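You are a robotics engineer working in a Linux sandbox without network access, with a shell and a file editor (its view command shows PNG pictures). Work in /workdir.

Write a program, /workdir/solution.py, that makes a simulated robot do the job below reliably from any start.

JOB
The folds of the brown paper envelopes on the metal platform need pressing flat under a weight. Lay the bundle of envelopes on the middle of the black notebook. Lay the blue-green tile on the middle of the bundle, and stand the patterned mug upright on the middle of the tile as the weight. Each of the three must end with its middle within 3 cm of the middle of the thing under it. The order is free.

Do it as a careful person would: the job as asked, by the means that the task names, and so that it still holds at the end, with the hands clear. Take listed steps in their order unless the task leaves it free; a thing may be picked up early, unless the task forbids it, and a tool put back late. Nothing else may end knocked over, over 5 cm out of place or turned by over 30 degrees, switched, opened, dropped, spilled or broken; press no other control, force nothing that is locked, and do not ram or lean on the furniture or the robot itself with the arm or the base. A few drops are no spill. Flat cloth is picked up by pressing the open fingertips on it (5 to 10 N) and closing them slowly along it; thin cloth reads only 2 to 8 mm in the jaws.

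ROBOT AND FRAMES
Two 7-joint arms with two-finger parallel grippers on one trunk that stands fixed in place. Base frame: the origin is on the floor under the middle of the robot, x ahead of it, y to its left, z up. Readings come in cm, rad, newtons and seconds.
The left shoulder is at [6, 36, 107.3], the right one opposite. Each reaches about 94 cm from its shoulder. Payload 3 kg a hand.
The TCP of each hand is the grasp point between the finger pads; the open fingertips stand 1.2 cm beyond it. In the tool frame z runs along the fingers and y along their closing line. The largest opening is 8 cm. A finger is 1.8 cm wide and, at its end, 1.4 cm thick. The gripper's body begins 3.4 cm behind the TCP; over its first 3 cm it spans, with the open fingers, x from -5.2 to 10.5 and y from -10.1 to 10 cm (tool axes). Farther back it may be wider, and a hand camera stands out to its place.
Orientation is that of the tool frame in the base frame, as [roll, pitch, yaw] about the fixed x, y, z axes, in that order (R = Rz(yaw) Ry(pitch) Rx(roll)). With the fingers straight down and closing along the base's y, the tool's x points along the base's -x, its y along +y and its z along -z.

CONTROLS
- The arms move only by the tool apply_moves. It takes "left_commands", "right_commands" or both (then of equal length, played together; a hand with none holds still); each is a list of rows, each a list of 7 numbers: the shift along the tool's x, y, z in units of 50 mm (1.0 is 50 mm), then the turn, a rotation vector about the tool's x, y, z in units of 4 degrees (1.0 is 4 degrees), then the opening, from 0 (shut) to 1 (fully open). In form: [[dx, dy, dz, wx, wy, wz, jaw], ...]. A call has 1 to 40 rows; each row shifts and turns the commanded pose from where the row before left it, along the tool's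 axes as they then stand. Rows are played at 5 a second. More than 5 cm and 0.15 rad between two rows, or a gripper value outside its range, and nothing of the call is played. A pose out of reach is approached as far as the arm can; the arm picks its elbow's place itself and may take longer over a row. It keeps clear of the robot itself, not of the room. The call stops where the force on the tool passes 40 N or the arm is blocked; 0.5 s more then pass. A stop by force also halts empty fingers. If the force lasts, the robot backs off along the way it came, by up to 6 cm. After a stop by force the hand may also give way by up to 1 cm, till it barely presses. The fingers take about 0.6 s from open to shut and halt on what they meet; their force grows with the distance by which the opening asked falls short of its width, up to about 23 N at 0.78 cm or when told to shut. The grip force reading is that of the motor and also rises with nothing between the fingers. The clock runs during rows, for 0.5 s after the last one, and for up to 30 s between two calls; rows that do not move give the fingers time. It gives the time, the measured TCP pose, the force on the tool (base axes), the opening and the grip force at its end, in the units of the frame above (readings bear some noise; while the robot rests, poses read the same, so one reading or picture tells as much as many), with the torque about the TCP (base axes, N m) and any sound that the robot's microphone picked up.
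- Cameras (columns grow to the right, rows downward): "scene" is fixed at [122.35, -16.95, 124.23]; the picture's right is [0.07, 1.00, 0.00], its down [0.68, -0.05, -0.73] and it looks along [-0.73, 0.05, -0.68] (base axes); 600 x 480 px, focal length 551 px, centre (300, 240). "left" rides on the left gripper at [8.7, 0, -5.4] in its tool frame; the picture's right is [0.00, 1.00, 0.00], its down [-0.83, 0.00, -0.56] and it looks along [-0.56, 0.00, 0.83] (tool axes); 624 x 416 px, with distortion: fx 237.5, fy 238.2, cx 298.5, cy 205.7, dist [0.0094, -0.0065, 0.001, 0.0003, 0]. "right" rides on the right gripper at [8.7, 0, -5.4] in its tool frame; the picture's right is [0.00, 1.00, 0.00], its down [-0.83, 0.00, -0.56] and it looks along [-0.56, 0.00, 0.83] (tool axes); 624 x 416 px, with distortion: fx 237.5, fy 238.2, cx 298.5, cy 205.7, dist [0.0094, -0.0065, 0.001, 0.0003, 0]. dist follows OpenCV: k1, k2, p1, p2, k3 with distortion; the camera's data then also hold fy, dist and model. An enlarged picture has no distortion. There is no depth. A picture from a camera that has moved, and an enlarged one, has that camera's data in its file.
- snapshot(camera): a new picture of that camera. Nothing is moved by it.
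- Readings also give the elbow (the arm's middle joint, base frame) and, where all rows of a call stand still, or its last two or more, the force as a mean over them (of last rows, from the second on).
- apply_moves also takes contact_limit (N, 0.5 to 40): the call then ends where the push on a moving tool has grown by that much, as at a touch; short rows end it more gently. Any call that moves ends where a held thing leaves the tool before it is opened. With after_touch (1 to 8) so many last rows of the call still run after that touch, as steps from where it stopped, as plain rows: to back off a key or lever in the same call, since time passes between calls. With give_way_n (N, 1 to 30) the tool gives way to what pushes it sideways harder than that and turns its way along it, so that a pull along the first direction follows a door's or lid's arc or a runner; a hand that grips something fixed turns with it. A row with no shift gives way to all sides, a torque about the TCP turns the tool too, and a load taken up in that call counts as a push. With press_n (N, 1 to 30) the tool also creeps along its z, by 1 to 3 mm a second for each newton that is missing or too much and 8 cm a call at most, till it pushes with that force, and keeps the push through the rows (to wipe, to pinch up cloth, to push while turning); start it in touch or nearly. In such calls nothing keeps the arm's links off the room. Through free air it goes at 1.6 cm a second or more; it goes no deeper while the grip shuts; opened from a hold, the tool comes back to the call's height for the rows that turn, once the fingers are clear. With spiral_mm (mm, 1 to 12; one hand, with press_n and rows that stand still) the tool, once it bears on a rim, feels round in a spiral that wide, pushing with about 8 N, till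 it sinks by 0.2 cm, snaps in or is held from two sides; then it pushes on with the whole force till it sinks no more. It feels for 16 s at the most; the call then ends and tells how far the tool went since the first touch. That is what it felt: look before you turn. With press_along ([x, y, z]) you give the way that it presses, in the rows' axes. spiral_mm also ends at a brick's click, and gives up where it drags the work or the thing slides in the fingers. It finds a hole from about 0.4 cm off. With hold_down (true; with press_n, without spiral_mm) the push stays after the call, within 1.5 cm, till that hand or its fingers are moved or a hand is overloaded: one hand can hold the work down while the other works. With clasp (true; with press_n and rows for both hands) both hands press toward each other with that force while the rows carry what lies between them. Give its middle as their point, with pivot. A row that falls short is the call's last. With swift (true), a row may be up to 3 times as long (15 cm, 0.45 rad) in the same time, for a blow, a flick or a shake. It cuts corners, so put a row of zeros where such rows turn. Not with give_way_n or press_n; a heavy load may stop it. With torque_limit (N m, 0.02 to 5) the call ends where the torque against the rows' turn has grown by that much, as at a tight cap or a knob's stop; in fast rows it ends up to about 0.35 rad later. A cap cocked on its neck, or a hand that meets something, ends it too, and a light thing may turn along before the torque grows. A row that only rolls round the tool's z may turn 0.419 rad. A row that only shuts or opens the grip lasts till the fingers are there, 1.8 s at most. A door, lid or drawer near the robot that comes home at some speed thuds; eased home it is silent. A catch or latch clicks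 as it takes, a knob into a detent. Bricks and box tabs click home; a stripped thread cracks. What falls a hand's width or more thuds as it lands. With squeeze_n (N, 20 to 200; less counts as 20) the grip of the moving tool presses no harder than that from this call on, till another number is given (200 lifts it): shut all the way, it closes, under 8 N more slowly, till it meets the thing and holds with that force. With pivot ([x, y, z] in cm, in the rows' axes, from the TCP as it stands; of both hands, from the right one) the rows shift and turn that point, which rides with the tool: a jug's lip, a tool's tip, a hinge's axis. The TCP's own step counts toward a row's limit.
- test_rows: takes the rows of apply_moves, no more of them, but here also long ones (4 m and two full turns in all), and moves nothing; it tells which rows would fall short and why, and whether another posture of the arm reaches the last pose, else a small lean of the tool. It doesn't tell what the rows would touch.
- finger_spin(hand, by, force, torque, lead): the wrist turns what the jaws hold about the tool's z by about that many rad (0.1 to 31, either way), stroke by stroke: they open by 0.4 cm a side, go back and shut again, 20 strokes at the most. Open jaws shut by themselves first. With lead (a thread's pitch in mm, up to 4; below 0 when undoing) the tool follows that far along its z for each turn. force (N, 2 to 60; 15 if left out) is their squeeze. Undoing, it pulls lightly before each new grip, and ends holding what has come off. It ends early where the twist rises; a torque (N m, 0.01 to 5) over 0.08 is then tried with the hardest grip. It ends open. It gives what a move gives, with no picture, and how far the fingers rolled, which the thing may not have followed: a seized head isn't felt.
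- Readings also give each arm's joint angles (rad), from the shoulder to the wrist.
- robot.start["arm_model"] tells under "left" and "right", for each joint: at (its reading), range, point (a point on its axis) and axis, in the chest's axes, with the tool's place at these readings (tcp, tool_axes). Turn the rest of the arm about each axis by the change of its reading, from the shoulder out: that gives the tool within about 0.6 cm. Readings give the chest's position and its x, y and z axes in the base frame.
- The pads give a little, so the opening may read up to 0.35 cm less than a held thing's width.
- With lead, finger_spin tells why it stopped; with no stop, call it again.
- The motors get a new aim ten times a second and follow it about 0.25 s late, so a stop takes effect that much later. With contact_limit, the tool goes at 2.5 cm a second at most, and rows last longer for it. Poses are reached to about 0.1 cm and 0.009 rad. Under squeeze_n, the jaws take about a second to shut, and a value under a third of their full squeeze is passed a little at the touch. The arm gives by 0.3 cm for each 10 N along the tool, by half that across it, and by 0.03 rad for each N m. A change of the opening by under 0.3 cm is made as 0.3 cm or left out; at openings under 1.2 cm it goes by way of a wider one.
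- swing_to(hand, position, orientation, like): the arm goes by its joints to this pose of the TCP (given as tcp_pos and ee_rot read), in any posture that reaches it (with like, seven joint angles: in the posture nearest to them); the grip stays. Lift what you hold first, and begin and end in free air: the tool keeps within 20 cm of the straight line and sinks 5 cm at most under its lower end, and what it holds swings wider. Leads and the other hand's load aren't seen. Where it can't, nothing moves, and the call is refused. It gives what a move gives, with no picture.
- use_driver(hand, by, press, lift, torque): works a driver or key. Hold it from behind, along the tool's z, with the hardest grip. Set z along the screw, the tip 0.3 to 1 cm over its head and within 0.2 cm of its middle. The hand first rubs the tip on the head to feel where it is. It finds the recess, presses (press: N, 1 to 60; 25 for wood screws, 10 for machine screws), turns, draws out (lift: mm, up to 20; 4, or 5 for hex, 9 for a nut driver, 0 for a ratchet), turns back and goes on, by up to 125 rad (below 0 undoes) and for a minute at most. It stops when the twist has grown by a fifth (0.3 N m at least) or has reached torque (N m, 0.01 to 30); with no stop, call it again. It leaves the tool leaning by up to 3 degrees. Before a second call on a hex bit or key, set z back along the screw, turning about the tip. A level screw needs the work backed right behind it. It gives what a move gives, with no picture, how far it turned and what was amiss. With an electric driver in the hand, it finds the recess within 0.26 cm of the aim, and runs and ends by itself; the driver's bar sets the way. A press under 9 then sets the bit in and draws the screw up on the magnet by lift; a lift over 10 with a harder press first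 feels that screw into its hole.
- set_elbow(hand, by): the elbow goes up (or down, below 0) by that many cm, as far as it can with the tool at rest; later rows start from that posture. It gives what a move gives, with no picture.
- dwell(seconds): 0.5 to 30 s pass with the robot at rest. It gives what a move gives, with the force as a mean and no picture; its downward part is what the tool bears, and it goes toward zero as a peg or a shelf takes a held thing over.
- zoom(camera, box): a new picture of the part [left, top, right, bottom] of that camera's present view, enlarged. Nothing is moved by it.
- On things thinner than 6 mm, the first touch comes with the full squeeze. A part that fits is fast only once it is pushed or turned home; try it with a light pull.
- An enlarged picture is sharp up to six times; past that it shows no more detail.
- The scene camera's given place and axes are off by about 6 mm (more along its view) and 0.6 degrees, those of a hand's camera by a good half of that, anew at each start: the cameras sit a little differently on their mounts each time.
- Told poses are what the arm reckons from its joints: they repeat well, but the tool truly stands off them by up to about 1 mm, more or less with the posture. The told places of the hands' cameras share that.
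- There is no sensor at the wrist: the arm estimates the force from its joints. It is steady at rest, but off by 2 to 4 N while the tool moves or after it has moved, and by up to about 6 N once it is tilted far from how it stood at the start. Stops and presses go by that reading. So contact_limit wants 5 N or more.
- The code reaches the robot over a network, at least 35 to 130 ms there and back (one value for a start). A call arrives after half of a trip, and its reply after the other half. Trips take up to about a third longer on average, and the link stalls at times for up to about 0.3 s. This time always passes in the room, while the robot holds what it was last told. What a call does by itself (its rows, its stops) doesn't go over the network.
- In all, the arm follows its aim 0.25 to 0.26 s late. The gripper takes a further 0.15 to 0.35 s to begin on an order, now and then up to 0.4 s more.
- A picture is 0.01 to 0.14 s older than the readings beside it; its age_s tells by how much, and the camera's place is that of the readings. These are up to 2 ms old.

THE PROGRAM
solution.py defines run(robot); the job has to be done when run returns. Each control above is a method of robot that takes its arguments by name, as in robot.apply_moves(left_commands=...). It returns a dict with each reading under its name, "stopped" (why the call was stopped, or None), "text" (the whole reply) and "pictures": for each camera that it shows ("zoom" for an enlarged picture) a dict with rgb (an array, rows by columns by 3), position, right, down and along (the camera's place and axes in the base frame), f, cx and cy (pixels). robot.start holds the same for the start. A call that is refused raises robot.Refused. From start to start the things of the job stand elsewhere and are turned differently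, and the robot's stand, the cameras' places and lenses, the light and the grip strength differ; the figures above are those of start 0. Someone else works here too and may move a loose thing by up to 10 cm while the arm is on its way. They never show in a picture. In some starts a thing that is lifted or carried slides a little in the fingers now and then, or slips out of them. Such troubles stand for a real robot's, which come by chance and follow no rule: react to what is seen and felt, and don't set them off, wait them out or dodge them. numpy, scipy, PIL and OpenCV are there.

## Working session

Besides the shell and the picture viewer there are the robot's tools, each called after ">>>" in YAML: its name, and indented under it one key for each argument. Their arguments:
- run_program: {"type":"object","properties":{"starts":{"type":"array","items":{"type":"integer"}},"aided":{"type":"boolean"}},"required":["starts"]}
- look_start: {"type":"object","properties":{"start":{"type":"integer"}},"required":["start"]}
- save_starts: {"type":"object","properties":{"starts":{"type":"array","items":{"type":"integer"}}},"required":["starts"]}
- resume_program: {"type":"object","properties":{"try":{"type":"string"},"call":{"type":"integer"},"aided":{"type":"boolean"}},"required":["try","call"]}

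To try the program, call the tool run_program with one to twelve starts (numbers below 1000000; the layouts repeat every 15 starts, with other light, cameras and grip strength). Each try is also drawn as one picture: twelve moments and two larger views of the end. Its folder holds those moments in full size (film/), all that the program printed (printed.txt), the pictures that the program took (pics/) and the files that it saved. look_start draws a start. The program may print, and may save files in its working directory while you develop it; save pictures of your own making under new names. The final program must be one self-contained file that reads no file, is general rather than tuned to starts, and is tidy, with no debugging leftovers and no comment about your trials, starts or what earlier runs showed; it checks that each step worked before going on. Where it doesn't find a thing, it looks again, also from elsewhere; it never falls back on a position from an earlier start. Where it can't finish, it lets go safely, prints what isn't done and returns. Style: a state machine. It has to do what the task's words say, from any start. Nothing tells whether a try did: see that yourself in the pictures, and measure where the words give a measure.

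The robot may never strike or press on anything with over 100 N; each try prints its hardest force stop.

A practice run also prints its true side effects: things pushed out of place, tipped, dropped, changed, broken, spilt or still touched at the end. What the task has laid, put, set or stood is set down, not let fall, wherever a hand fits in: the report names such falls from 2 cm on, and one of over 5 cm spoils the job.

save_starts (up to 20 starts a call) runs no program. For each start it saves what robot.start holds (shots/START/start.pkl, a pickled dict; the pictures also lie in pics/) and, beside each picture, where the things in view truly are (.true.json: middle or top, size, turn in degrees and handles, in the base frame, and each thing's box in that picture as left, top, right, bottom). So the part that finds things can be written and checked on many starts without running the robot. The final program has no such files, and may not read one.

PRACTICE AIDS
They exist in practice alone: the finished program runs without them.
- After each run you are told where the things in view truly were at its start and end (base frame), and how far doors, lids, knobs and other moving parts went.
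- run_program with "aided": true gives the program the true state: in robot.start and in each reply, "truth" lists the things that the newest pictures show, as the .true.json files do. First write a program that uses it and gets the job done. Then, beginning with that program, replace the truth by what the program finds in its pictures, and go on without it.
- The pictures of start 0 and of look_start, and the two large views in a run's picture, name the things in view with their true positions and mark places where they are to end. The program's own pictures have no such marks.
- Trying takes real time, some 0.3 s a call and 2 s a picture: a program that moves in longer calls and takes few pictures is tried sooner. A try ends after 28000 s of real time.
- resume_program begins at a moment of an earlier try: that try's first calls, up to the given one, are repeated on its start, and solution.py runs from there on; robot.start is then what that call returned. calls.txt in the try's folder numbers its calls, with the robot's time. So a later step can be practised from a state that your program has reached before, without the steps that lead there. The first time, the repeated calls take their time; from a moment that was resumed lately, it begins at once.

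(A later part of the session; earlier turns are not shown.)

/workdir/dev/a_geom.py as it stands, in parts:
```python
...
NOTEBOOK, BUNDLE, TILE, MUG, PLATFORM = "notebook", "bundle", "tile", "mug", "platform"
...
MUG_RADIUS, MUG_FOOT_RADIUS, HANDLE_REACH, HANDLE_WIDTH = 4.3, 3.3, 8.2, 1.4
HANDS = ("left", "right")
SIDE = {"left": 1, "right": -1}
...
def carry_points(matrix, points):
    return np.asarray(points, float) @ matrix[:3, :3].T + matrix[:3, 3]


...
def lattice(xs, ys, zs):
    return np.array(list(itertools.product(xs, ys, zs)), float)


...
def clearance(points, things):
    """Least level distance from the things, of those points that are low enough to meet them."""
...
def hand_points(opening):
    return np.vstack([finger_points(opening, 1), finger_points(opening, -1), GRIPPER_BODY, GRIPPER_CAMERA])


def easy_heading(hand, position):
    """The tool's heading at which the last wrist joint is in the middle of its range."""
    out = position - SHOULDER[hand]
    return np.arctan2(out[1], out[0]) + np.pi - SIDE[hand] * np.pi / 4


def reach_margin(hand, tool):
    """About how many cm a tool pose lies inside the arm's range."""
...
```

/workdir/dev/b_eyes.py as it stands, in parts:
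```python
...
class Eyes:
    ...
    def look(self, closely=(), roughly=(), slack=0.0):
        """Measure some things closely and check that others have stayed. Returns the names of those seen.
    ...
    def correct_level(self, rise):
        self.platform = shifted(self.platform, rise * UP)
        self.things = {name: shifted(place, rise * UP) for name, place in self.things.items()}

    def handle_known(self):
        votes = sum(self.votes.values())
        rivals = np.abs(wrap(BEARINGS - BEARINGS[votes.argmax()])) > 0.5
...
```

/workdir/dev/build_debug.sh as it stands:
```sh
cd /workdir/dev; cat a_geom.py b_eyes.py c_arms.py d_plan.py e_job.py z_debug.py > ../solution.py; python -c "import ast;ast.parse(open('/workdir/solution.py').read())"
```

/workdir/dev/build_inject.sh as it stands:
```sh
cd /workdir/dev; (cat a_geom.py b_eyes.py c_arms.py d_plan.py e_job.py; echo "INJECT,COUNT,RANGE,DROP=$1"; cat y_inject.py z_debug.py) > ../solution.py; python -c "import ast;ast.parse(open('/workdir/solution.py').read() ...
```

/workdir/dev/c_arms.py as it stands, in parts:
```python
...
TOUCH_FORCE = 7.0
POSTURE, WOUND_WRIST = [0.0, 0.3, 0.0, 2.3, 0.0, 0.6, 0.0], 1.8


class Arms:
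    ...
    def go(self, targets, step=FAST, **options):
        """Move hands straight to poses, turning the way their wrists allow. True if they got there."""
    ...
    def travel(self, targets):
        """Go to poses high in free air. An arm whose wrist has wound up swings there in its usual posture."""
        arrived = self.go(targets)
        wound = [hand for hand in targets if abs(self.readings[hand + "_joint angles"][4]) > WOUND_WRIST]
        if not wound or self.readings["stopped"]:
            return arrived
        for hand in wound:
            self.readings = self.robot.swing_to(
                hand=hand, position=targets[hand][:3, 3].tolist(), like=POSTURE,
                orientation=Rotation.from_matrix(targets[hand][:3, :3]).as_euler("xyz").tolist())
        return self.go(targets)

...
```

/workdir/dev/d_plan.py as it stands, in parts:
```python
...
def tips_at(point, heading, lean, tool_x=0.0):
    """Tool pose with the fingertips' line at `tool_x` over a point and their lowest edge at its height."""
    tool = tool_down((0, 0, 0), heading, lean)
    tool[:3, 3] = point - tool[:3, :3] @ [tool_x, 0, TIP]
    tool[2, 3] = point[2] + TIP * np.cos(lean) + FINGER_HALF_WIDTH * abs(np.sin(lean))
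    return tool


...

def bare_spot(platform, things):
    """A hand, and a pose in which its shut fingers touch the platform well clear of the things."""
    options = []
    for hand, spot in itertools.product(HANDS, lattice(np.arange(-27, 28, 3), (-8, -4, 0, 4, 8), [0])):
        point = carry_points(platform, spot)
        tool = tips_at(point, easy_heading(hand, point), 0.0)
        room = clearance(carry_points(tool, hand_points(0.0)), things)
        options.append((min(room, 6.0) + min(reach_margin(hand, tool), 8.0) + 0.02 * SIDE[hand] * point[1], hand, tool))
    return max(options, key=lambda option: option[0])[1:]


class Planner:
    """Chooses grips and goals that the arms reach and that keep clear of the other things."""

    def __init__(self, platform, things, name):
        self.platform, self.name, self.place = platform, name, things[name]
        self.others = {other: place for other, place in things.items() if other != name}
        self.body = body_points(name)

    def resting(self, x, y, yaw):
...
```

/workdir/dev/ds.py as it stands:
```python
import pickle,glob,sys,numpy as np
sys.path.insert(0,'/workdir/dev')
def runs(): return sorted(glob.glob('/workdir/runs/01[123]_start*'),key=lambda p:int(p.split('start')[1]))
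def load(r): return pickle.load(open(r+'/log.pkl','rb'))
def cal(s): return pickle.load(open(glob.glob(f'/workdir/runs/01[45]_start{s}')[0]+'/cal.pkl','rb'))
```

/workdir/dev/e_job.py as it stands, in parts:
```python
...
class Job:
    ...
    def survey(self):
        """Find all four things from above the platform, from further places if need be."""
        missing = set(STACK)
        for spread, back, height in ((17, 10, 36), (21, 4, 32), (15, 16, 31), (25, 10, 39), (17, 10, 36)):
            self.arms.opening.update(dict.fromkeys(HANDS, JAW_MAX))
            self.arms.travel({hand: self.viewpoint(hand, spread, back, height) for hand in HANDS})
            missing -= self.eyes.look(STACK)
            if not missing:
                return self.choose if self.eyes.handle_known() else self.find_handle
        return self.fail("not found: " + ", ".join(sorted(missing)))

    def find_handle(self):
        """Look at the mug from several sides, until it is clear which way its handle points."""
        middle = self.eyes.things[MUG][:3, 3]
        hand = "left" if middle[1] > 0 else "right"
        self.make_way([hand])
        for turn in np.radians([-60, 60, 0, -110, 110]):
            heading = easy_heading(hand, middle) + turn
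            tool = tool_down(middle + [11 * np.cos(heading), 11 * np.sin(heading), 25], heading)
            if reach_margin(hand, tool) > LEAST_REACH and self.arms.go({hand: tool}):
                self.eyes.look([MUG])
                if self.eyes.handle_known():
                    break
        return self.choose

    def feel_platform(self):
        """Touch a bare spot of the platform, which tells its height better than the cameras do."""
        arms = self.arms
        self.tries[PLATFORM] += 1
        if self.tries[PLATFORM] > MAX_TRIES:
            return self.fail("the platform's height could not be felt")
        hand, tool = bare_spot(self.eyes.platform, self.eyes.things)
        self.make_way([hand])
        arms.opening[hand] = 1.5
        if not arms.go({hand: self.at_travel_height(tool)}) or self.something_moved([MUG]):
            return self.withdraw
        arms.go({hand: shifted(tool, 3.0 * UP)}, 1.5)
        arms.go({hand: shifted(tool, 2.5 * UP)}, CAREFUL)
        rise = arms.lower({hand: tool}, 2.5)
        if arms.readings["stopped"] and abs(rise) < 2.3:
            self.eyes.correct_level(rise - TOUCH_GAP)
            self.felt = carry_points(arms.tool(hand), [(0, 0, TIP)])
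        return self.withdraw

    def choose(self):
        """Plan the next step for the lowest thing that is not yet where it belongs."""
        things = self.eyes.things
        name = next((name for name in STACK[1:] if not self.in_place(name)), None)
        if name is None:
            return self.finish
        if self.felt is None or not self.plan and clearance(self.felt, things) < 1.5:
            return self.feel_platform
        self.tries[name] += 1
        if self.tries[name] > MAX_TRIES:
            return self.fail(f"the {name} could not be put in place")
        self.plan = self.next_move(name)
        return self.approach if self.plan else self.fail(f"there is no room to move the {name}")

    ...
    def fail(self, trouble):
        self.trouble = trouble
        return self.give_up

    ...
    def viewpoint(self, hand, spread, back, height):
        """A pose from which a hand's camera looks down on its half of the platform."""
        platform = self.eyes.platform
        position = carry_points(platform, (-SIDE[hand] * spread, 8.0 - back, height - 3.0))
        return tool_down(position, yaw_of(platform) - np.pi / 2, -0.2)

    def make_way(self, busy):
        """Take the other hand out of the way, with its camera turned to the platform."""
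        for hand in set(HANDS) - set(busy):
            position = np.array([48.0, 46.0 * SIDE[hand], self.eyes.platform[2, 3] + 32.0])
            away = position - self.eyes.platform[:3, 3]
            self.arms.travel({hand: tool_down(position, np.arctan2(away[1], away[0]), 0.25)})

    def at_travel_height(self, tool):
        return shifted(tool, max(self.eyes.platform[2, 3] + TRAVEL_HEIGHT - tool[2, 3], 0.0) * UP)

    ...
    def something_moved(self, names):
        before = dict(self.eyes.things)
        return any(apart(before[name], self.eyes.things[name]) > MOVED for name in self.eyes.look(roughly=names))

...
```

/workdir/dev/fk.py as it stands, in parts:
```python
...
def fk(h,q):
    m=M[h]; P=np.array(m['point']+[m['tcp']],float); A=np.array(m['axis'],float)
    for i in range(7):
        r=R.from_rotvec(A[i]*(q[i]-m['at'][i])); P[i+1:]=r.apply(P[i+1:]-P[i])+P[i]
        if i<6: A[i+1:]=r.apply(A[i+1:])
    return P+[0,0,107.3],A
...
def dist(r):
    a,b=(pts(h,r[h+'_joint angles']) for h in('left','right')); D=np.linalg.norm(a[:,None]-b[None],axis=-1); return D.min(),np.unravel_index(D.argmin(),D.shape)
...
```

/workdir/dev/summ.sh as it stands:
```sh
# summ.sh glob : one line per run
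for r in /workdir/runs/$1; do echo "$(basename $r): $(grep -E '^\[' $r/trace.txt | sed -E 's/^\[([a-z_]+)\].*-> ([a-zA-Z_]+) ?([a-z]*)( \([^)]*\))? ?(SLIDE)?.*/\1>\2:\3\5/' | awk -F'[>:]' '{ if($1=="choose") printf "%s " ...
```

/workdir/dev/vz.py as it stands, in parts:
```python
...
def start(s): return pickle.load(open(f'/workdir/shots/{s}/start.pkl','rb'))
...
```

```bash
cd /workdir/dev; python - <<'E'
from fk import *
for run,i in (('021_start17',8),('021_start29',18),('021_start29',19),('021_start29',20),('021_start30',19)):
    r=ds.load('/workdir/runs/'+run)[i]['readings']
    print(run,i,dist(r))
    for h in('left','right'):
        P,A=fk(h,r[h+'_joint angles']); print('  ',h,P[3],P[4],P[7],r[h+'_tcp_pos'],r[h+'_elbow'])
for f in sorted(glob.glob('/workdir/shots/*/start.pkl')):
    s=pickle.load(open(f,'rb')); print(s['left_tcp_pos'],s['right_tcp_pos'],end=' | ')
E
```

```text
021_start17 8 (np.float64(25.602200466600472), (np.int64(5), np.int64(25)))
   left [ 36.97  35.49 117.64] [60.63 13.55 95.25] [66.33  4.08 75.67] [66.39, 4.02, 75.75] [37.01, 35.51, 117.61]
   right [ 30.02 -32.32 129.12] [ 50.19 -24.67  96.3 ] [ 58.94 -21.02  75.89] [58.91, -20.96, 75.89] [30.01, -32.3, 129.12]
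021_start29 18 (np.float64(24.058366430912336), (np.int64(17), np.int64(17)))
   left [ 30.35  14.87 112.47] [53.41  9.15 81.2 ] [62.02  8.49 60.43] [62.08, 8.47, 60.46] [30.4, 14.89, 112.48]
   right [ 32.75 -20.49 117.8 ] [ 44.91 -13.36  81.14] [ 53.16 -13.97  60.22] [53.11, -13.97, 60.19] [32.7, -20.51, 117.81]
021_start29 19 (np.float64(23.17519233308746), (np.int64(17), np.int64(17)))
   left [ 30.03  15.29 115.06] [49.81 10.56 81.46] [58.06 10.94 60.55] [58.02, 10.88, 60.49] [30.0, 15.31, 115.0]
   right [ 31.96 -19.65 118.49] [ 39.6  -10.24  81.13] [ 47.88 -11.05  60.23] [47.91, -11.04, 60.26] [32.01, -19.69, 118.5]
021_start29 20 (np.float64(22.149727734400543), (np.int64(17), np.int64(19)))
   left [ 29.06  14.86 116.67] [46.66 11.54 81.71] [54.03 13.11 60.52] [54.11, 13.16, 60.54] [29.11, 14.91, 116.6]
   right [ 31.68 -19.19 118.44] [34.42 -7.19 81.15] [42.73 -8.18 60.26] [42.74, -8.12, 60.26] [31.69, -19.2, 118.4]
021_start30 19 (np.float64(26.676672636435562), (np.int64(19), np.int64(25)))
   left [ 29.    13.13 111.15] [55.22 14.88 81.96] [61.83 14.3  60.48] [61.8, 14.25, 60.47] [28.99, 13.1, 111.21]
   right [ 36.13 -27.36 116.47] [ 42.52 -14.03  80.09] [51.65 -8.22 60.36] [51.67, -8.16, 60.39] [36.09, -27.31, 116.5]
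[54.35, 13.45, 86.68] [57.93, -38.24, 79.39] | [52.46, 18.16, 87.31] [57.58, -31.44, 85.01] | [53.21, 18.07, 85.35] [54.22, -29.9, 86.21] | [59.31, 25.76, 82.29] [64.03, -21.75, 80.16] | [53.19, 9.84, 80.63] [54.18, -39.7, 89.7] | [61.78, 23.6, 88.01] [58.77, -37.12, 88.55] | [65.16, 16.75, 84.45] [53.86, -36.02, 84.29] | [61.05, 13.65, 84.28] [52.35, -29.48, 83.27] | [64.8, 22.0, 84.32] [43.7, -27.67, 86.95] | [65.41, 12.41, 79.19] [54.01, -39.92, 82.64] | [54.62, 21.42, 81.77] [48.43, -19.17, 79.28] | [56.63, 13.69, 84.64] [47.76, -29.32, 87.62] | [52.2, 18.7, 89.83] [53.36, -27.85, 81.31] | [53.81, 25.38, 81.61] [51.5, -26.67, 79.13] | [62.33, 19.99, 79.64] [50.55, -35.59, 87.88] | [57.4, 17.02, 85.65] [56.8, -27.48, 87.0] | [63.6, 15.53, 88.81] [59.08, -33.56, 81.0] | [56.61, 20.02, 80.48] [51.17, -22.79, 84.84] | [55.35, 23.45, 84.95] [48.18, -28.15, 88.7] | [58.36, 20.55, 84.74] [60.29, -29.09, 84.75] | 
```

```bash
cd /workdir/dev; python - <<'E'
s=open('c_arms.py').read()
s=s.replace("POSTURE, WOUND_WRIST = [0.0, 0.3, 0.0, 2.3, 0.0, 0.6, 0.0], 1.8\n","POSTURE = [0.0, 0.3, 0.0, 2.3, 0.0, 0.6, 0.0]  # elbow up, upper arm and forearm untwisted\nMOST_TWIST = {2: 1.2, 4: 1.8}  # of these two joints\n")
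s=s.replace('''An arm whose wrist has wound up swings there in its usual posture."""''','''An arm that has twisted itself up swings back into its usual posture."""''')
s=s.replace('''        wound = [hand for hand in targets if abs(self.readings[hand + "_joint angles"][4]) > WOUND_WRIST]
        if not wound or self.readings["stopped"]:
            return arrived
        for hand in wound:
''','''        twisted = [hand for hand in targets if any(abs(self.readings[hand + "_joint angles"][joint]) > most
                                                   for joint, most in MOST_TWIST.items())]
        if not twisted or self.readings["stopped"]:
            return arrived
        for hand in twisted:
''')
open('c_arms.py','w').write(s)

s=open('d_plan.py').read()
old=s[s.index('def bare_spot'):s.index('class Planner')]
new='''def room_for_fingers(tool, things):
    """How far a shut hand is from the things, whichever way the mug's handle points."""
    points = carry_points(tool, hand_points(0.0))
    return min(clearance(points, things), np.hypot(*(points - things[MUG][:3, 3])[:, :2].T).min() - HANDLE_REACH)


def bare_spot(platform, things):
    """A hand, and a pose in which its shut fingers touch the platform well clear of the things."""
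    options = []
    for hand, spot in itertools.product(HANDS, lattice(np.arange(-27, 28, 3), (-8, -4, 0, 4, 8), [0])):
        point = carry_points(platform, spot)
        tool = tips_at(point, easy_heading(hand, point), 0.0)
        score = min(room_for_fingers(tool, things), 6.0) + min(reach_margin(hand, tool), 8.0)
        options.append((score + 0.02 * SIDE[hand] * point[1], hand, tool))
    return max(options, key=lambda option: option[0])[1:]


'''
s=s.replace(old,new)
open('d_plan.py','w').write(s)

s=open('b_eyes.py').read()
s=s.replace('''for name, place in self.things.items()}

    def handle_known''','''for name, place in self.things.items()}
        self.votes = {}

    def handle_known''')
open('b_eyes.py','w').write(s)

s=open('e_job.py').read()
s=s.replace('''            if not missing:
                return self.choose if self.eyes.handle_known() else self.find_handle
        return self.fail("not found: " + ", ".join(sorted(missing)))
''','''            if not missing:
                break
        else:
            return self.fail("not found: " + ", ".join(sorted(missing)))
        if self.felt is None or self.plan is None and clearance(self.felt, self.eyes.things) < 1.5:
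            return self.feel_platform
        return self.choose if self.eyes.handle_known() else self.find_handle
''')
s=s.replace('''        if self.felt is None or not self.plan and clearance(self.felt, things) < 1.5:
            return self.feel_platform
''','')
s=s.replace('''        things = self.eyes.things
        name = next(''','''        name = next(''')
s=s.replace('''                if self.eyes.handle_known():
                    break
        return self.choose
''','''                if self.eyes.handle_known():
                    break
        self.arms.travel({hand: self.viewpoint(hand, *VIEWPOINTS[0])})
        return self.choose
''')
s=s.replace("for spread, back, height in ((17, 10, 36), (21, 4, 32), (15, 16, 31), (25, 10, 39), (17, 10, 36)):","for viewpoint in VIEWPOINTS:")
s=s.replace("self.viewpoint(hand, spread, back, height) for hand in HANDS","self.viewpoint(hand, *viewpoint) for hand in HANDS")
s=s.replace("LEG = {","VIEWPOINTS = ((17, 10, 36), (21, 4, 32), (15, 16, 31), (25, 10, 39), (17, 10, 36))\nLEG = {")
s=s.replace('''        if not arms.go({hand: self.at_travel_height(tool)}) or self.something_moved([MUG]):
            return self.withdraw
''','''        if not arms.go({hand: self.at_travel_height(tool)}):
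            return self.withdraw
        self.eyes.look(roughly=[MUG])
        if room_for_fingers(tool, self.eyes.things) < 1.0:
            return self.withdraw
''')
s=s.replace("np.array([48.0, 46.0 * SIDE[hand], self.eyes.platform[2, 3] + 32.0])","np.array([54.0, 44.0 * SIDE[hand], self.eyes.platform[2, 3] + 31.0])")
open('e_job.py','w').write(s)
E
sh build_debug.sh
```

```text
(no output)
```

>>> run_program:
  starts: [29,30,35,36,37,38,39,40,41,42,43,44]

```text
start 29: the program ran to its end; ended at 214 s after 168 calls; force stops 0; side effects: none; picture: runs/022_start29/film.png
truly, at the start (base frame, cm): bundle of envelopes middle [62.2, -5.5, 57.5], turned 45.0 degrees; notebook middle [44.2, 4.9, 57.5], turned 144.0 degrees; glazed tile middle [67.1, -23.9, 57.2], turned 45.0 degrees; patterned mug middle [30.4, 15.8, 62.1], turned 127.0 degrees; hop-up platform middle [51.6, -1.4, 28.4], turned -60.0 degrees
truly, at the end (base frame, cm): bundle of envelopes middle [43.7, 5.2, 58.8], turned 31.0 degrees; notebook middle [44.2, 4.9, 57.5], turned 144.0 degrees; glazed tile middle [43.7, 5.2, 59.9], turned 12.0 degrees; patterned mug middle [43.0, 5.8, 65.6], turned 122.0 degrees
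Done; offsets in cm: bundle 0.4, tile 0.1, mug 1.0

start 30: the program ran to its end; ended at 239 s after 184 calls; force stops 0; side effects: none; picture: runs/022_start30/film.png
truly, at the start (base frame, cm): bundle of envelopes middle [64.3, -8.5, 57.5], turned 45.0 degrees; notebook middle [53.7, 8.5, 57.5], turned 45.0 degrees; glazed tile middle [78.7, -24.9, 57.2], turned 45.0 degrees; patterned mug middle [40.1, 21.9, 62.1], turned 127.0 degrees
truly, at the end (base frame, cm): bundle of envelopes middle [53.9, 8.9, 58.8], turned 44.0 degrees; notebook middle [53.7, 8.5, 57.5], turned 45.0 degrees; glazed tile middle [53.9, 8.7, 59.9], turned 44.0 degrees; patterned mug middle [53.2, 9.5, 65.6], turned 127.0 degrees
Done; offsets in cm: bundle 0.6, tile 0.2, mug 1.2

start 35: the program ran to its end; ended at 190 s after 152 calls; force stops 0; side effects: none; picture: runs/022_start35/film.png
truly, at the start (base frame, cm): bundle of envelopes middle [62.4, -12.2, 57.5], turned 45.0 degrees; notebook middle [46.6, 8.5, 57.5], turned 45.0 degrees; glazed tile middle [71.8, -21.0, 57.2], turned 45.0 degrees; patterned mug middle [34.5, 22.4, 62.1], turned 127.0 degrees
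truly, at the end (base frame, cm): bundle of envelopes middle [46.5, 8.5, 58.8], turned 23.0 degrees; notebook middle [46.6, 8.5, 57.5], turned 45.0 degrees; glazed tile middle [46.5, 8.4, 59.9], turned 2.0 degrees; patterned mug middle [45.7, 8.8, 65.6], turned 132.0 degrees
Done; offsets in cm: bundle 0.1, tile 0.2, mug 1.0

start 36: the program ran to its end; ended at 223 s after 172 calls; force stops 0; side effects: none; picture: runs/022_start36/film.png
truly, at the start (base frame, cm): bundle of envelopes middle [63.0, -9.4, 57.5], turned 45.0 degrees; notebook middle [49.8, 2.7, 57.5], turned 42.0 degrees; glazed tile middle [75.7, -24.2, 57.2], turned 45.0 degrees; patterned mug middle [34.8, 17.9, 62.1], turned 127.0 degrees
truly, at the end (base frame, cm): bundle of envelopes middle [55.1, 11.1, 58.8], turned 41.0 degrees; notebook middle [54.8, 10.8, 57.5], turned 42.0 degrees; glazed tile middle [55.3, 11.1, 59.9], turned 41.0 degrees; patterned mug middle [54.8, 12.0, 65.6], turned 133.0 degrees
Done; offsets in cm: bundle 0.4, tile 0.2, mug 1.1

start 37: the program ran to its end; ended at 220 s after 171 calls; force stops 0; side effects: none; picture: runs/022_start37/film.png
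truly, at the start (base frame, cm): bundle of envelopes middle [57.7, -9.3, 57.5], turned 45.0 degrees; notebook middle [46.6, 8.5, 57.5], turned 45.0 degrees; glazed tile middle [66.9, -20.3, 57.2], turned 45.0 degrees; patterned mug middle [27.5, 19.0, 62.1], turned 127.0 degrees
truly, at the end (base frame, cm): bundle of envelopes middle [46.4, 8.2, 58.8], turned 44.0 degrees; notebook middle [46.6, 8.5, 57.5], turned 45.0 degrees; glazed tile middle [46.4, 8.3, 59.9], turned 44.0 degrees; patterned mug middle [45.3, 9.0, 65.6], turned 131.0 degrees
Done; offsets in cm: bundle 0.1, tile 0.2, mug 1.5

start 38: the program ran to its end; ended at 228 s after 178 calls; force stops 0; side effects: none; picture: runs/022_start38/film.png
truly, at the start (base frame, cm): bundle of envelopes middle [61.0, -7.2, 57.5], turned 45.0 degrees; notebook middle [43.2, 2.2, 57.5], turned -142.0 degrees; glazed tile middle [73.3, -23.7, 57.2], turned 45.0 degrees; patterned mug middle [38.0, 25.2, 62.1], turned 127.0 degrees
truly, at the end (base frame, cm): bundle of envelopes middle [43.1, 2.4, 58.8], turned 17.0 degrees; notebook middle [43.2, 2.2, 57.5], turned -142.0 degrees; glazed tile middle [43.1, 2.4, 59.9], turned 16.0 degrees; patterned mug middle [42.5, 3.0, 65.6], turned 129.0 degrees
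Done; offsets in cm: bundle 0.7, tile 0.1, mug 1.0

start 39: the program ran to its end; ended at 220 s after 168 calls; force stops 0; side effects: none; picture: runs/022_start39/film.png
truly, at the start (base frame, cm): bundle of envelopes middle [60.5, -8.2, 57.5], turned 45.0 degrees; notebook middle [44.9, 4.4, 57.5], turned 165.0 degrees; glazed tile middle [70.4, -23.1, 57.2], turned 45.0 degrees; patterned mug middle [29.2, 18.2, 62.1], turned 127.0 degrees
truly, at the end (base frame, cm): bundle of envelopes middle [44.4, 4.4, 58.8], turned 44.0 degrees; notebook middle [44.9, 4.4, 57.5], turned 165.0 degrees; glazed tile middle [44.2, 4.4, 59.9], turned 45.0 degrees; patterned mug middle [43.4, 5.3, 65.6], turned 131.0 degrees
Done; offsets in cm: bundle 0.2, tile 0.1, mug 1.2

start 40: the program ran to its end; ended at 192 s after 155 calls; force stops 0; side effects: none; picture: runs/022_start40/film.png
truly, at the start (base frame, cm): bundle of envelopes middle [63.0, -6.9, 57.5], turned 45.0 degrees; notebook middle [48.8, 12.6, 57.5], turned -27.0 degrees; glazed tile middle [71.0, -27.5, 57.2], turned 45.0 degrees; patterned mug middle [32.9, 23.1, 62.1], turned 127.0 degrees; hop-up platform middle [51.6, -1.4, 28.4], turned -60.0 degrees
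truly, at the end (base frame, cm): bundle of envelopes middle [48.2, 12.8, 58.8], turned 42.0 degrees; notebook middle [48.8, 12.6, 57.5], turned -27.0 degrees; glazed tile middle [48.1, 12.7, 59.9], turned 52.0 degrees; patterned mug middle [47.4, 13.8, 65.6], turned 124.0 degrees
Done; offsets in cm: bundle 0.0, tile 0.2, mug 1.5

start 41: the program ran to its end; ended at 198 s after 160 calls; force stops 0; side effects: none; picture: runs/022_start41/film.png
truly, at the start (base frame, cm): bundle of envelopes middle [58.5, 4.2, 57.5], turned 45.0 degrees; notebook middle [48.5, 19.3, 57.5], turned -48.0 degrees; glazed tile middle [70.6, -14.0, 57.2], turned 45.0 degrees; patterned mug middle [28.6, 23.8, 62.1], turned 127.0 degrees
truly, at the end (base frame, cm): bundle of envelopes middle [48.3, 19.3, 58.8], turned 40.0 degrees; notebook middle [48.5, 19.3, 57.5], turned -48.0 degrees; glazed tile middle [48.1, 19.4, 59.9], turned 40.0 degrees; patterned mug middle [47.1, 20.6, 65.6], turned 122.0 degrees
Done; offsets in cm: bundle 0.1, tile 0.4, mug 1.1

start 42: the program ran to its end; ended at 193 s after 155 calls; force stops 0; side effects: none; picture: runs/022_start42/film.png
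truly, at the start (base frame, cm): bundle of envelopes middle [61.5, -12.8, 57.5], turned 45.0 degrees; notebook middle [50.1, 4.9, 57.5], turned 45.0 degrees; glazed tile middle [74.3, -26.9, 57.2], turned 45.0 degrees; patterned mug middle [36.4, 17.4, 62.1], turned 127.0 degrees
truly, at the end (base frame, cm): bundle of envelopes middle [50.1, 5.2, 58.8], turned 43.0 degrees; notebook middle [50.1, 4.9, 57.5], turned 45.0 degrees; glazed tile middle [50.2, 5.5, 59.9], turned 13.0 degrees; patterned mug middle [49.6, 6.4, 65.6], turned 125.0 degrees
Done; offsets in cm: bundle 0.3, tile 0.3, mug 1.2

start 43: the program ran to its end; ended at 222 s after 166 calls; force stops 0; side effects: none; picture: runs/022_start43/film.png
truly, at the start (base frame, cm): bundle of envelopes middle [58.0, -11.1, 57.5], turned 45.0 degrees; notebook middle [45.3, 17.0, 57.5], turned -60.0 degrees; glazed tile middle [67.0, -23.5, 57.2], turned 45.0 degrees; patterned mug middle [25.8, 23.2, 62.1], turned 127.0 degrees
truly, at the end (base frame, cm): bundle of envelopes middle [45.1, 17.0, 58.8], turned 39.0 degrees; notebook middle [45.3, 17.0, 57.5], turned -60.0 degrees; glazed tile middle [44.9, 17.2, 59.9], turned 38.0 degrees; patterned mug middle [44.0, 18.3, 65.6], turned 130.0 degrees
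Done; offsets in cm: bundle 0.3, tile 0.4, mug 1.7

start 44: the program ran to its end; ended at 199 s after 151 calls; force stops 0; side effects: none; picture: runs/022_start44/film.png
truly, at the start (base frame, cm): bundle of envelopes middle [62.2, -5.5, 57.5], turned 45.0 degrees; notebook middle [44.2, 4.9, 57.5], turned 144.0 degrees; glazed tile middle [67.1, -23.9, 57.2], turned 45.0 degrees; patterned mug middle [30.4, 15.8, 62.1], turned 127.0 degrees
truly, at the end (base frame, cm): bundle of envelopes middle [43.7, 5.3, 58.8], turned 32.0 degrees; notebook middle [44.2, 4.9, 57.5], turned 143.0 degrees; glazed tile middle [43.5, 5.1, 59.9], turned 13.0 degrees; patterned mug middle [42.7, 5.7, 65.6], turned 128.0 degrees
Done; offsets in cm: bundle 0.3, tile 0.2, mug 1.1
```

```bash
cd /workdir/dev; sh summ.sh '022*'; grep -E "left the tool|SHORT|passed its|NOTE" /workdir/runs/022*/trace.txt | cut -c15-190; for r in /workdir/runs/022*; do echo $(basename $r) $(grep ' sag ' $r/trace.txt | tail -1) swings $(grep -c swing $r/calls.txt); done; python fk.py '022*'; grep -A40 'approach bundle' /workdir/runs/022_start36/trace.txt | cut -c1-200 | head -60
```

```text
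022_start29: H <bundle> <tile> A! <tile> <mug> finish  z=56.85
022_start30: H <bundle> <tile> <tile> <mug> finish  z=56.83
022_start35: H <bundle> <tile> <mug> finish  z=56.84
022_start36: H <bundle> <tile> <mug> finish  z=58.10
022_start37: H <bundle> A! <bundle> <tile> <mug> finish  z=56.81
022_start38: <bundle> H <tile> <tile> <mug> finish  z=56.82
022_start39: H <bundle> <tile> A! <tile> <mug> finish  z=56.80
022_start40: H <bundle> <tile> <mug> finish  z=56.81
022_start41: H <bundle> <tile> <mug> finish  z=56.82
022_start42: H <bundle> <tile> <mug> finish  z=56.76
022_start43: H <bundle> <tile> <mug> H finish  z=56.84
022_start44: H <bundle> <tile> <mug> finish  z=56.84
022_start30/trace.txt:      r [55.78, 5.84, 62.03] F[-1.2, -1.6, -0.3] w6.27  stopped in row 6 (right hand): the held thing left the tool 
022_start38/trace.txt:      r [73.27, -23.63, 61.05] F[1.1, 0.7, 2.0] w6.29  stopped in row 7 (right hand): the held thing left the tool 
022_start29 sag [0.1 0.87 0.04] swings 0
022_start30 sag [-0.3 0.77 0.07] swings 0
022_start35 sag [0. 0.79 0.09] swings 0
022_start36 sag [0.1 0.86 0.02] swings 0
022_start37 sag [-0.1 0.84 0.04] swings 0
022_start38 sag [-0.1 0.95 0.05] swings 0
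022_start39 sag [0. 0.95 0.06] swings 0
022_start40 sag [-0.2 0.89 0.03] swings 0
022_start41 sag [0.1 0.66 0.04] swings 0
022_start42 sag [0. 0.94 0.02] swings 0
022_start43 sag [-0.2 0.84 0.09] swings 0
022_start44 sag [0. 0.94 0.03] swings 0
022_start29 26.4 [24, 25] carry 10 [ 0.09  1.09  0.27  1.85 -0.46  0.22 -1.  ] [ 0.38  0.97  0.15  2.18  0.22 -0.07 -1.22] 30.93 -23.63
022_start30 24.8 [5, 25] carry 8 [ 0.01  1.43  0.59  1.24 -0.82  0.65 -0.76] [ 0.13  1.04  0.14  1.89  0.06  0.2  -1.45] 31.08 -30.91
022_start35 26.0 [7, 25] carry 8 [ 0.24  1.35  0.36  1.26 -0.44  0.55 -0.86] [ 0.08  1.    0.13  1.99  0.17  0.14 -1.6 ] 25.4 -32.41
022_start36 26.3 [24, 25] carry 13 [-0.03  1.1   0.27  1.83 -0.48  0.24 -1.03] [ 0.65  1.03 -0.01  1.9   0.72  0.18 -1.59] 34.8 -17.0
022_start37 26.4 [24, 25] carry 13 [ 0.33  1.13  0.22  1.71 -0.29  0.26 -0.87] [ 0.11  0.94  0.18  2.26  0.24 -0.07 -1.59] 23.92 -31.21
022_start38 26.5 [24, 25] carry 9 [ 0.09  1.09  0.3   1.86 -0.59  0.25 -1.06] [ 0.39  0.96  0.22  2.33  0.34 -0.24 -1.08] 30.7 -22.6
022_start39 26.4 [24, 25] carry 10 [ 0.17  1.02  0.18  2.02 -0.46  0.07 -0.84] [ 0.36  0.95  0.16  2.24  0.13 -0.1  -1.25] 29.11 -23.98
022_start40 26.3 [24, 25] carry 10 [ 0.02  1.09  0.27  1.84 -0.52  0.23 -0.92] [ 0.43  0.99  0.12  2.04  0.29  0.06 -1.35] 33.01 -22.19
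022_start41 26.3 [24, 25] carry 9 [-0.05  1.05  0.24  1.94 -0.45  0.18 -1.06] [ 0.51  1.03  0.12  1.94  0.12  0.12 -1.11] 35.71 -19.9
022_start42 26.3 [7, 25] carry 8 [ 0.25  1.34  0.35  1.28 -0.43  0.53 -0.85] [ 0.03  1.    0.15  2.02  0.05  0.12 -1.52] 25.2 -33.69
022_start43 26.3 [24, 25] carry 11 [ 0.09  1.    0.18  2.06 -0.29  0.06 -1.13] [ 0.53  0.98  0.15  2.14  0.34 -0.05 -1.26] 31.61 -19.49
022_start44 26.3 [24, 25] carry 10 [ 0.1   1.09  0.27  1.85 -0.47  0.23 -0.99] [ 0.36  0.97  0.17  2.19  0.26 -0.07 -1.27] 30.63 -23.8
[choose] t=78 cpu=0.1 -> approach bundle ('left', 'right') carry goal(55.1 11.0 58.1 y42 t0) score 5.2 (66.8 2.1 58.3 y90 t8) (59.0 -20.9 58.3 y-90 t8)
    look6 b(63.1 -9.4 56.8 y46 t0) m? rim 0.30@16 0.34@18
    look7 b(63.0 -9.3 56.8 y46 t0) m? rim 0.16@5 0.16@6
    look8 b(63.0 -9.3 56.8 y45 t0) m? rim 0.00@47 0.00@67
    look9 b(63.1 -9.3 56.8 y46 t0) m? rim 0.00@47 0.00@67
[approach] t=87 cpu=1.2 -> grip
      l [66.89, 3.19, 60.45] F[0.5, 0.5, 0.5] w2.95 | r [59.37, -21.84, 60.37] F[-0.5, 0.6, 1.5] w3.05 sq 0.1 span 26.14  
      l [66.77, 3.2, 60.13] F[0.8, 0.0, 0.0] w2.95 | r [59.29, -21.88, 60.15] F[-1.4, 2.9, 1.1] w3.05 sq -1.1 span 26.17  
      l [66.84, 3.21, 58.16] F[-0.9, 1.0, 2.4] w2.95 | r [59.35, -21.8, 58.23] F[-1.1, 0.6, 0.0] w3.05 sq 0.2 span 26.11 stopped in row 16 (left hand): TOUCH 
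      l [66.85, 3.22, 58.16] F[-0.7, 1.2, 1.9] w2.95 | r [59.31, -21.91, 58.2] F[-2.4, 1.8, -1.2] w3.05 sq -0.0 span 26.24  
      l [66.8, 2.37, 58.19] F[0.2, 3.1, 0.7] w2.95 | r [59.22, -21.09, 58.23] F[-1.1, -0.2, -0.3] w3.05 sq 1.8 span 24.65  
      l [66.84, 2.13, 58.24] F[2.9, 11.3, 0.6] w3.02 | r [59.45, -20.97, 58.21] F[-7.0, -10.8, 5.0] w3.10 sq 12.0 span 24.25  
[grip] t=98 cpu=0.0 -> carry
      l [66.92, 2.15, 60.4] F[3.9, 8.7, -0.7] w3.02 | r [59.35, -20.85, 60.23] F[-4.7, -9.1, -2.1] w3.10 sq 9.8 span 24.21  
    look10 n= m? rim 0.00@48 0.00@66
      l [65.1, 7.15, 60.49] F[4.4, 8.7, 0.3] w3.02 | r [57.23, -15.74, 60.17] F[-5.2, -8.6, -1.4] w3.10 sq 9.8 span 24.21  
    look11 n= m? rim 0.00@45 0.00@61
      l [63.23, 12.2, 60.46] F[4.1, 9.0, -2.1] w3.02 | r [55.06, -10.57, 60.32] F[-5.2, -10.3, -0.2] w3.10 sq 10.6 span 24.19  
    look12 n= m? rim 0.00@43 0.00@55
      l [61.48, 17.21, 60.51] F[4.9, 7.8, 0.8] w3.02 | r [52.82, -5.33, 60.22] F[-6.4, -9.1, -0.6] w3.10 sq 9.9 span 24.15  
    look13 n= m? rim 0.00@41 0.00@50
      l [59.8, 22.21, 60.48] F[3.4, 8.3, -2.4] w3.02 | r [50.67, -0.16, 60.25] F[-5.8, -7.4, 0.3] w3.10 sq 9.0 span 24.16  
[carry] t=108 cpu=1.2 -> set_down
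      l [59.79, 22.19, 59.54] F[-1.3, 2.6, -0.3] w2.98 | r [50.58, -0.17, 59.48] F[-0.6, -0.3, -0.3] w3.05 sq 1.2 span 24.18 stopped in row 9 (left hand): TOUCH 
[set_down] t=111 cpu=0.0 -> release
[release] t=112 cpu=0.0 -> withdraw
[withdraw] t=116 cpu=0.0 -> survey
    look14 n(55.0 11.0 56.8 y-47 t0) b(55.2 11.1 58.1 y41 t0) t(75.7 -24.1 56.8 y45 t0) m(36.0 16.5 56.8 y125 t0) rim 0.86@30 0.52@42 handle 4.2/0.8
[survey] t=121 cpu=0.6 -> choose
[choose] t=121 cpu=0.4 -> approach tile ('right',) carry goal(55.2 11.1 59.5 y41 t0) score 7.3 (75.6 -24.2 58.3 y-135 t10)
    look15 t(75.9 -24.3 56.8 y45 t0) m= rim 0.86@47 0.34@20
    look16 t(75.9 -24.2 56.8 y45 t0) m= rim 0.85@47 0.12@8
    look17 t(75.8 -24.2 56.8 y45 t0) m= rim 0.85@47 0.00@73
    look18 t(75.8 -24.2 56.8 y46 t0) m= rim 0.84@47 0.00@73
[approach] t=134 cpu=1.3 -> grip
      r [75.69, -24.27, 59.79] F[-1.1, 0.5, -1.3] w8.00   
      r [75.7, -24.4, 59.57] F[-1.3, 0.2, -1.1] w8.00   
      r [75.74, -24.33, 58.25] F[-1.7, 1.2, 0.0] w8.00  stopped in row 12 (right hand): TOUCH 
      r [75.61, -24.37, 58.27] F[-1.3, 0.1, 0.5] w8.00   
      r [75.61, -24.37, 58.27] F[-2.3, 1.2, 2.1] w7.45   
[grip] t=142 cpu=0.0 -> carry
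```

```bash
cd /workdir/dev; head -28 /workdir/runs/022_start36/trace.txt | cut -c1-220; echo; grep -A16 -m1 'left the tool' /workdir/runs/022_start30/trace.txt | cut -c1-200
```

```text
[calibrate] t=9 cpu=0.1 -> find_platform{'left': array([-0.34, -0.22,  0.17]), 'right': array([-0.1 , -0.32, -0.49])}
[find_platform] t=10 cpu=0.6 -> survey (58.0 -1.0 56.0 y-58 t0) z=56.00
    look0 n(50.1 3.0 56.0 y-48 t0) b(63.3 -9.8 56.0 y45 t0) t(76.2 -24.4 56.0 y46 t0) m(35.9 16.7 56.0 y125 t0) rim 0.84@30 0.44@31 handle 1.5/0.9
[survey] t=14 cpu=0.5 -> feel_platform
      r [54.08, -43.96, 87.02] F[-0.3, 0.7, -1.8] w8.00   
      l [58.56, 13.43, 74.99] F[-0.6, 0.0, 0.6] w1.52   
    look1 m? rim 0.32@17 0.46@66
      l [58.49, 13.48, 60.17] F[-0.8, -0.6, 0.5] w1.52   
      l [58.55, 13.39, 59.79] F[-1.6, 1.5, 0.2] w1.52   
      l [58.6, 13.41, 59.37] F[-0.6, 1.1, 0.6] w1.52  stopped in row 6 (left hand): TOUCH 
      l [58.63, 13.4, 59.37] F[-0.9, 1.3, 0.3] w1.52  stopped in row 3 (left hand): TOUCH 
[feel_platform] t=28 cpu=0.3 -> withdraw (58.0 -1.0 58.1 y-58 t0) z=58.10
[withdraw] t=32 cpu=0.0 -> survey
    look2 n(54.6 10.2 58.1 y-48 t0) b(63.0 -9.5 58.1 y46 t0) t(75.6 -23.8 58.1 y46 t0) m(36.2 16.2 58.1 y125 t0) rim 0.84@30 0.49@44 handle 1.0/0.3
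[survey] t=36 cpu=0.5 -> feel_platform
      l [53.92, 44.01, 88.97] F[-0.6, -1.6, -0.4] w7.97   
      r [51.23, -5.28, 77.06] F[0.5, -1.4, 0.9] w1.52   
    look3 m= rim 0.91@45 0.52@33
      r [51.17, -5.03, 62.28] F[-1.1, -1.0, -1.7] w1.52   
      r [51.2, -5.22, 61.77] F[-1.9, 0.3, -1.0] w1.52   
      r [51.19, -5.29, 58.09] F[-2.7, -1.3, -1.2] w1.52  stopped in row 28 (right hand): TOUCH 
[feel_platform] t=54 cpu=0.3 -> withdraw (58.0 -1.0 56.8 y-58 t0) z=56.82
[withdraw] t=58 cpu=0.0 -> survey
    look4 n(55.1 11.0 56.8 y-48 t0) b(62.9 -9.4 56.8 y45 t0) t(75.7 -24.0 56.8 y45 t0) m(36.0 16.5 56.8 y125 t0) rim 0.85@30 0.50@44 handle 1.4/0.3
[survey] t=62 cpu=0.5 -> find_handle
    look5 m(35.9 16.4 56.8 y125 t0) rim 0.81@27 0.52@60 handle 4.2/0.7
[find_handle] t=78 cpu=0.3 -> choose
[choose] t=78 cpu=0.1 -> approach bundle ('left', 'right') carry goal(55.1 11.0 58.1 y42 t0) score 5.2 (66.8 2.1 58.3 y90 t8) (59.0 -20.9 58.3 y-90 t8)

      r [55.78, 5.84, 62.03] F[-1.2, -1.6, -0.3] w6.27  stopped in row 6 (right hand): the held thing left the tool 
[carry] t=135 cpu=1.5 -> set_down
[set_down] t=135 cpu=0.0 -> release
[release] t=137 cpu=0.0 -> withdraw
[withdraw] t=141 cpu=0.0 -> survey
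    look21 n(53.6 8.4 56.8 y-45 t0) b(54.0 8.8 58.1 y44 t0) t(56.8 5.2 59.5 y44 t0) m= rim 0.86@31 0.39@34 handle 4.0/0.7
[survey] t=145 cpu=0.6 -> choose
[choose] t=145 cpu=1.0 -> approach tile ('left',) carry goal(54.0 8.8 59.5 y44 t0) score 7.9 (56.8 5.2 60.8 y44 t0)
    look22 t(56.6 5.5 59.5 y44 t0) m? rim 0.44@27 0.54@80
    look23 t(56.6 5.5 59.5 y44 t0) m? rim 0.16@7 0.46@80
    look24 t(56.7 5.5 59.5 y44 t0) m? rim 0.00@44 0.45@49
    look25 t(56.7 5.5 59.5 y44 t0) m? rim 0.00@44 0.45@49
[approach] t=161 cpu=1.5 -> grip
      l [56.65, 5.42, 62.31] F[0.9, 1.6, -0.3] w8.01   
      l [56.69, 5.46, 62.16] F[-0.1, 1.1, -1.2] w8.01   
      l [56.73, 5.48, 60.78] F[0.7, 1.4, 0.8] w8.01  stopped in row 12 (left hand): TOUCH 
      l [56.65, 5.49, 60.81] F[0.9, 1.4, -0.3] w8.01   
```

```bash
cd /workdir/dev; sh build_inject.sh "MUG,1,(3,15),True"
```

```text
(no output)
```

>>> run_program:
  starts: [0,1,2,3,5,8,10,11,12,14]
  aided: true

```text
start 0: the program ran to its end; ended at 281 s after 220 calls; force stops 0; side effects: site mug tipped; picture: runs/023_start0/film.png
truly, at the start (base frame, cm): bundle of envelopes middle [64.3, -8.5, 57.5], turned 45.0 degrees; notebook middle [53.7, 8.4, 57.5], turned 45.0 degrees; glazed tile middle [78.7, -24.9, 57.2], turned 45.0 degrees; patterned mug middle [40.2, 21.9, 62.1], turned 127.0 degrees
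truly, at the end (base frame, cm): bundle of envelopes middle [53.8, 8.3, 58.8], turned 34.0 degrees; notebook middle [53.6, 8.5, 57.5], turned 45.0 degrees; glazed tile middle [53.4, 8.6, 59.9], turned 33.0 degrees; patterned mug middle [50.1, 23.9, 60.5], turned -172.0 degrees
Stopped: not found: mug. Not seen in place: mug.

start 1: the program ran to its end; ended at 245 s after 196 calls; force stops 0; side effects: site mug tipped; picture: runs/023_start1/film.png
truly, at the start (base frame, cm): bundle of envelopes middle [56.9, -7.6, 57.5], turned 45.0 degrees; notebook middle [46.6, 8.5, 57.5], turned 45.0 degrees; glazed tile middle [74.0, -24.7, 57.2], turned 45.0 degrees; patterned mug middle [35.9, 24.0, 62.1], turned 127.0 degrees
truly, at the end (base frame, cm): bundle of envelopes middle [46.6, 8.6, 58.8], turned 24.0 degrees; notebook middle [46.6, 8.5, 57.5], turned 45.0 degrees; glazed tile middle [46.7, 8.9, 59.9], turned 33.0 degrees; patterned mug middle [32.0, 20.1, 59.9], turned 82.0 degrees
Stopped: not found: mug. Not seen in place: mug.

start 2: the program ran to its end; ended at 365 s after 271 calls; force stops 0; side effects: none; picture: runs/023_start2/film.png
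truly, at the start (base frame, cm): bundle of envelopes middle [61.1, -15.5, 57.5], turned 45.0 degrees; notebook middle [50.1, 4.9, 57.5], turned 45.0 degrees; glazed tile middle [70.8, -27.2, 57.2], turned 45.0 degrees; patterned mug middle [39.8, 19.8, 62.1], turned 127.0 degrees
truly, at the end (base frame, cm): bundle of envelopes middle [50.2, 4.9, 58.8], turned 23.0 degrees; notebook middle [50.2, 4.9, 57.5], turned 45.0 degrees; glazed tile middle [50.3, 4.8, 59.9], turned 2.0 degrees; patterned mug middle [49.6, 5.7, 65.6], turned 116.0 degrees
Done; offsets in cm: bundle 0.1, tile 0.4, mug 1.3

start 3: the program ran to its end; ended at 241 s after 189 calls; force stops 0; side effects: site mug tipped; picture: runs/023_start3/film.png
truly, at the start (base frame, cm): bundle of envelopes middle [62.6, -5.4, 57.5], turned 45.0 degrees; notebook middle [49.4, 9.9, 57.5], turned 57.0 degrees; glazed tile middle [75.2, -21.9, 57.2], turned 45.0 degrees; patterned mug middle [31.1, 23.7, 62.1], turned 127.0 degrees
truly, at the end (base frame, cm): bundle of envelopes middle [49.5, 9.7, 58.8], turned 46.0 degrees; notebook middle [49.4, 9.9, 57.5], turned 58.0 degrees; glazed tile middle [49.5, 9.6, 59.9], turned 46.0 degrees; patterned mug middle [35.9, 15.3, 60.4], turned 66.0 degrees
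Stopped: not found: mug. Not seen in place: mug.

start 5: the program ran to its end; ended at 198 s after 155 calls; force stops 0; side effects: site mug tipped; picture: runs/023_start5/film.png
truly, at the start (base frame, cm): bundle of envelopes middle [62.4, -12.3, 57.5], turned 45.0 degrees; notebook middle [46.6, 8.5, 57.5], turned 45.0 degrees; glazed tile middle [71.8, -21.0, 57.2], turned 45.0 degrees; patterned mug middle [34.5, 22.4, 62.1], turned 127.0 degrees
truly, at the end (base frame, cm): bundle of envelopes middle [46.6, 8.5, 58.8], turned 34.0 degrees; notebook middle [46.6, 8.4, 57.5], turned 45.0 degrees; glazed tile middle [46.6, 8.7, 59.9], turned 43.0 degrees; patterned mug middle [32.0, 21.5, 59.9], turned 83.0 degrees
Stopped: not found: mug. Not seen in place: mug.

start 8: the program ran to its end; ended at 199 s after 155 calls; force stops 0; side effects: site mug tipped; picture: runs/023_start8/film.png
truly, at the start (base frame, cm): bundle of envelopes middle [61.0, -7.2, 57.5], turned 45.0 degrees; notebook middle [43.2, 2.2, 57.5], turned -142.0 degrees; glazed tile middle [73.3, -23.7, 57.2], turned 45.0 degrees; patterned mug middle [38.0, 25.2, 62.1], turned 127.0 degrees
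truly, at the end (base frame, cm): bundle of envelopes middle [43.1, 2.2, 58.8], turned 18.0 degrees; notebook middle [43.2, 2.2, 57.5], turned -142.0 degrees; glazed tile middle [43.3, 2.3, 59.9], turned 17.0 degrees; patterned mug middle [48.4, 21.6, 59.9], turned 133.0 degrees
Stopped: not found: mug. Not seen in place: mug.

start 10: the program ran to its end; ended at 253 s after 199 calls; force stops 0; side effects: none; picture: runs/023_start10/film.png
truly, at the start (base frame, cm): bundle of envelopes middle [63.0, -6.9, 57.5], turned 45.0 degrees; notebook middle [48.8, 12.6, 57.5], turned -27.0 degrees; glazed tile middle [71.0, -27.5, 57.2], turned 45.0 degrees; patterned mug middle [32.9, 23.1, 62.1], turned 127.0 degrees
truly, at the end (base frame, cm): bundle of envelopes middle [48.6, 12.4, 58.8], turned 43.0 degrees; notebook middle [48.8, 12.6, 57.5], turned -27.0 degrees; glazed tile middle [48.9, 12.4, 59.9], turned 43.0 degrees; patterned mug middle [48.5, 13.1, 65.6], turned 124.0 degrees
Done; offsets in cm: bundle 0.1, tile 0.4, mug 1.1

start 11: the program ran to its end; ended at 217 s after 167 calls; force stops 0; side effects: site mug tipped; site mug was dropped, not set down; picture: runs/023_start11/film.png
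truly, at the start (base frame, cm): bundle of envelopes middle [58.5, 4.2, 57.5], turned 45.0 degrees; notebook middle [48.5, 19.3, 57.5], turned -48.0 degrees; glazed tile middle [70.6, -14.0, 57.2], turned 45.0 degrees; patterned mug middle [28.6, 23.8, 62.1], turned 127.0 degrees
truly, at the end (base frame, cm): bundle of envelopes middle [49.0, 19.2, 58.8], turned 43.0 degrees; notebook middle [49.0, 18.9, 57.5], turned -45.0 degrees; glazed tile middle [49.1, 19.2, 59.9], turned 42.0 degrees; patterned mug middle [34.7, 30.8, 59.9], turned 175.0 degrees
Stopped: not found: mug. Not seen in place: mug.

start 12: the program ran to its end; ended at 242 s after 198 calls; force stops 0; side effects: site mug tipped; picture: runs/023_start12/film.png
truly, at the start (base frame, cm): bundle of envelopes middle [61.5, -12.8, 57.5], turned 45.0 degrees; notebook middle [50.1, 4.9, 57.5], turned 45.0 degrees; glazed tile middle [74.3, -26.9, 57.2], turned 45.0 degrees; patterned mug middle [36.4, 17.4, 62.1], turned 127.0 degrees; hop-up platform middle [55.1, -5.0, 28.4], turned -60.0 degrees
truly, at the end (base frame, cm): bundle of envelopes middle [53.2, 8.3, 58.8], turned 45.0 degrees; notebook middle [53.0, 8.5, 57.5], turned 45.0 degrees; glazed tile middle [53.5, 7.9, 59.9], turned 43.0 degrees; patterned mug middle [42.1, 18.4, 60.4], turned 69.0 degrees
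Stopped: not found: mug. Not seen in place: mug.

start 14: the program ran to its end; ended at 292 s after 215 calls; force stops 0; side effects: none; picture: runs/023_start14/film.png
truly, at the start (base frame, cm): bundle of envelopes middle [62.2, -5.4, 57.5], turned 45.0 degrees; notebook middle [44.2, 4.9, 57.5], turned 144.0 degrees; glazed tile middle [67.1, -23.9, 57.2], turned 45.0 degrees; patterned mug middle [30.4, 15.8, 62.1], turned 127.0 degrees
truly, at the end (base frame, cm): bundle of envelopes middle [43.9, 5.1, 58.8], turned 31.0 degrees; notebook middle [44.5, 4.6, 57.5], turned 143.0 degrees; glazed tile middle [43.9, 4.8, 59.9], turned 12.0 degrees; patterned mug middle [43.1, 5.5, 65.6], turned 139.0 degrees
Done; offsets in cm: bundle 0.6, tile 0.3, mug 1.1
```

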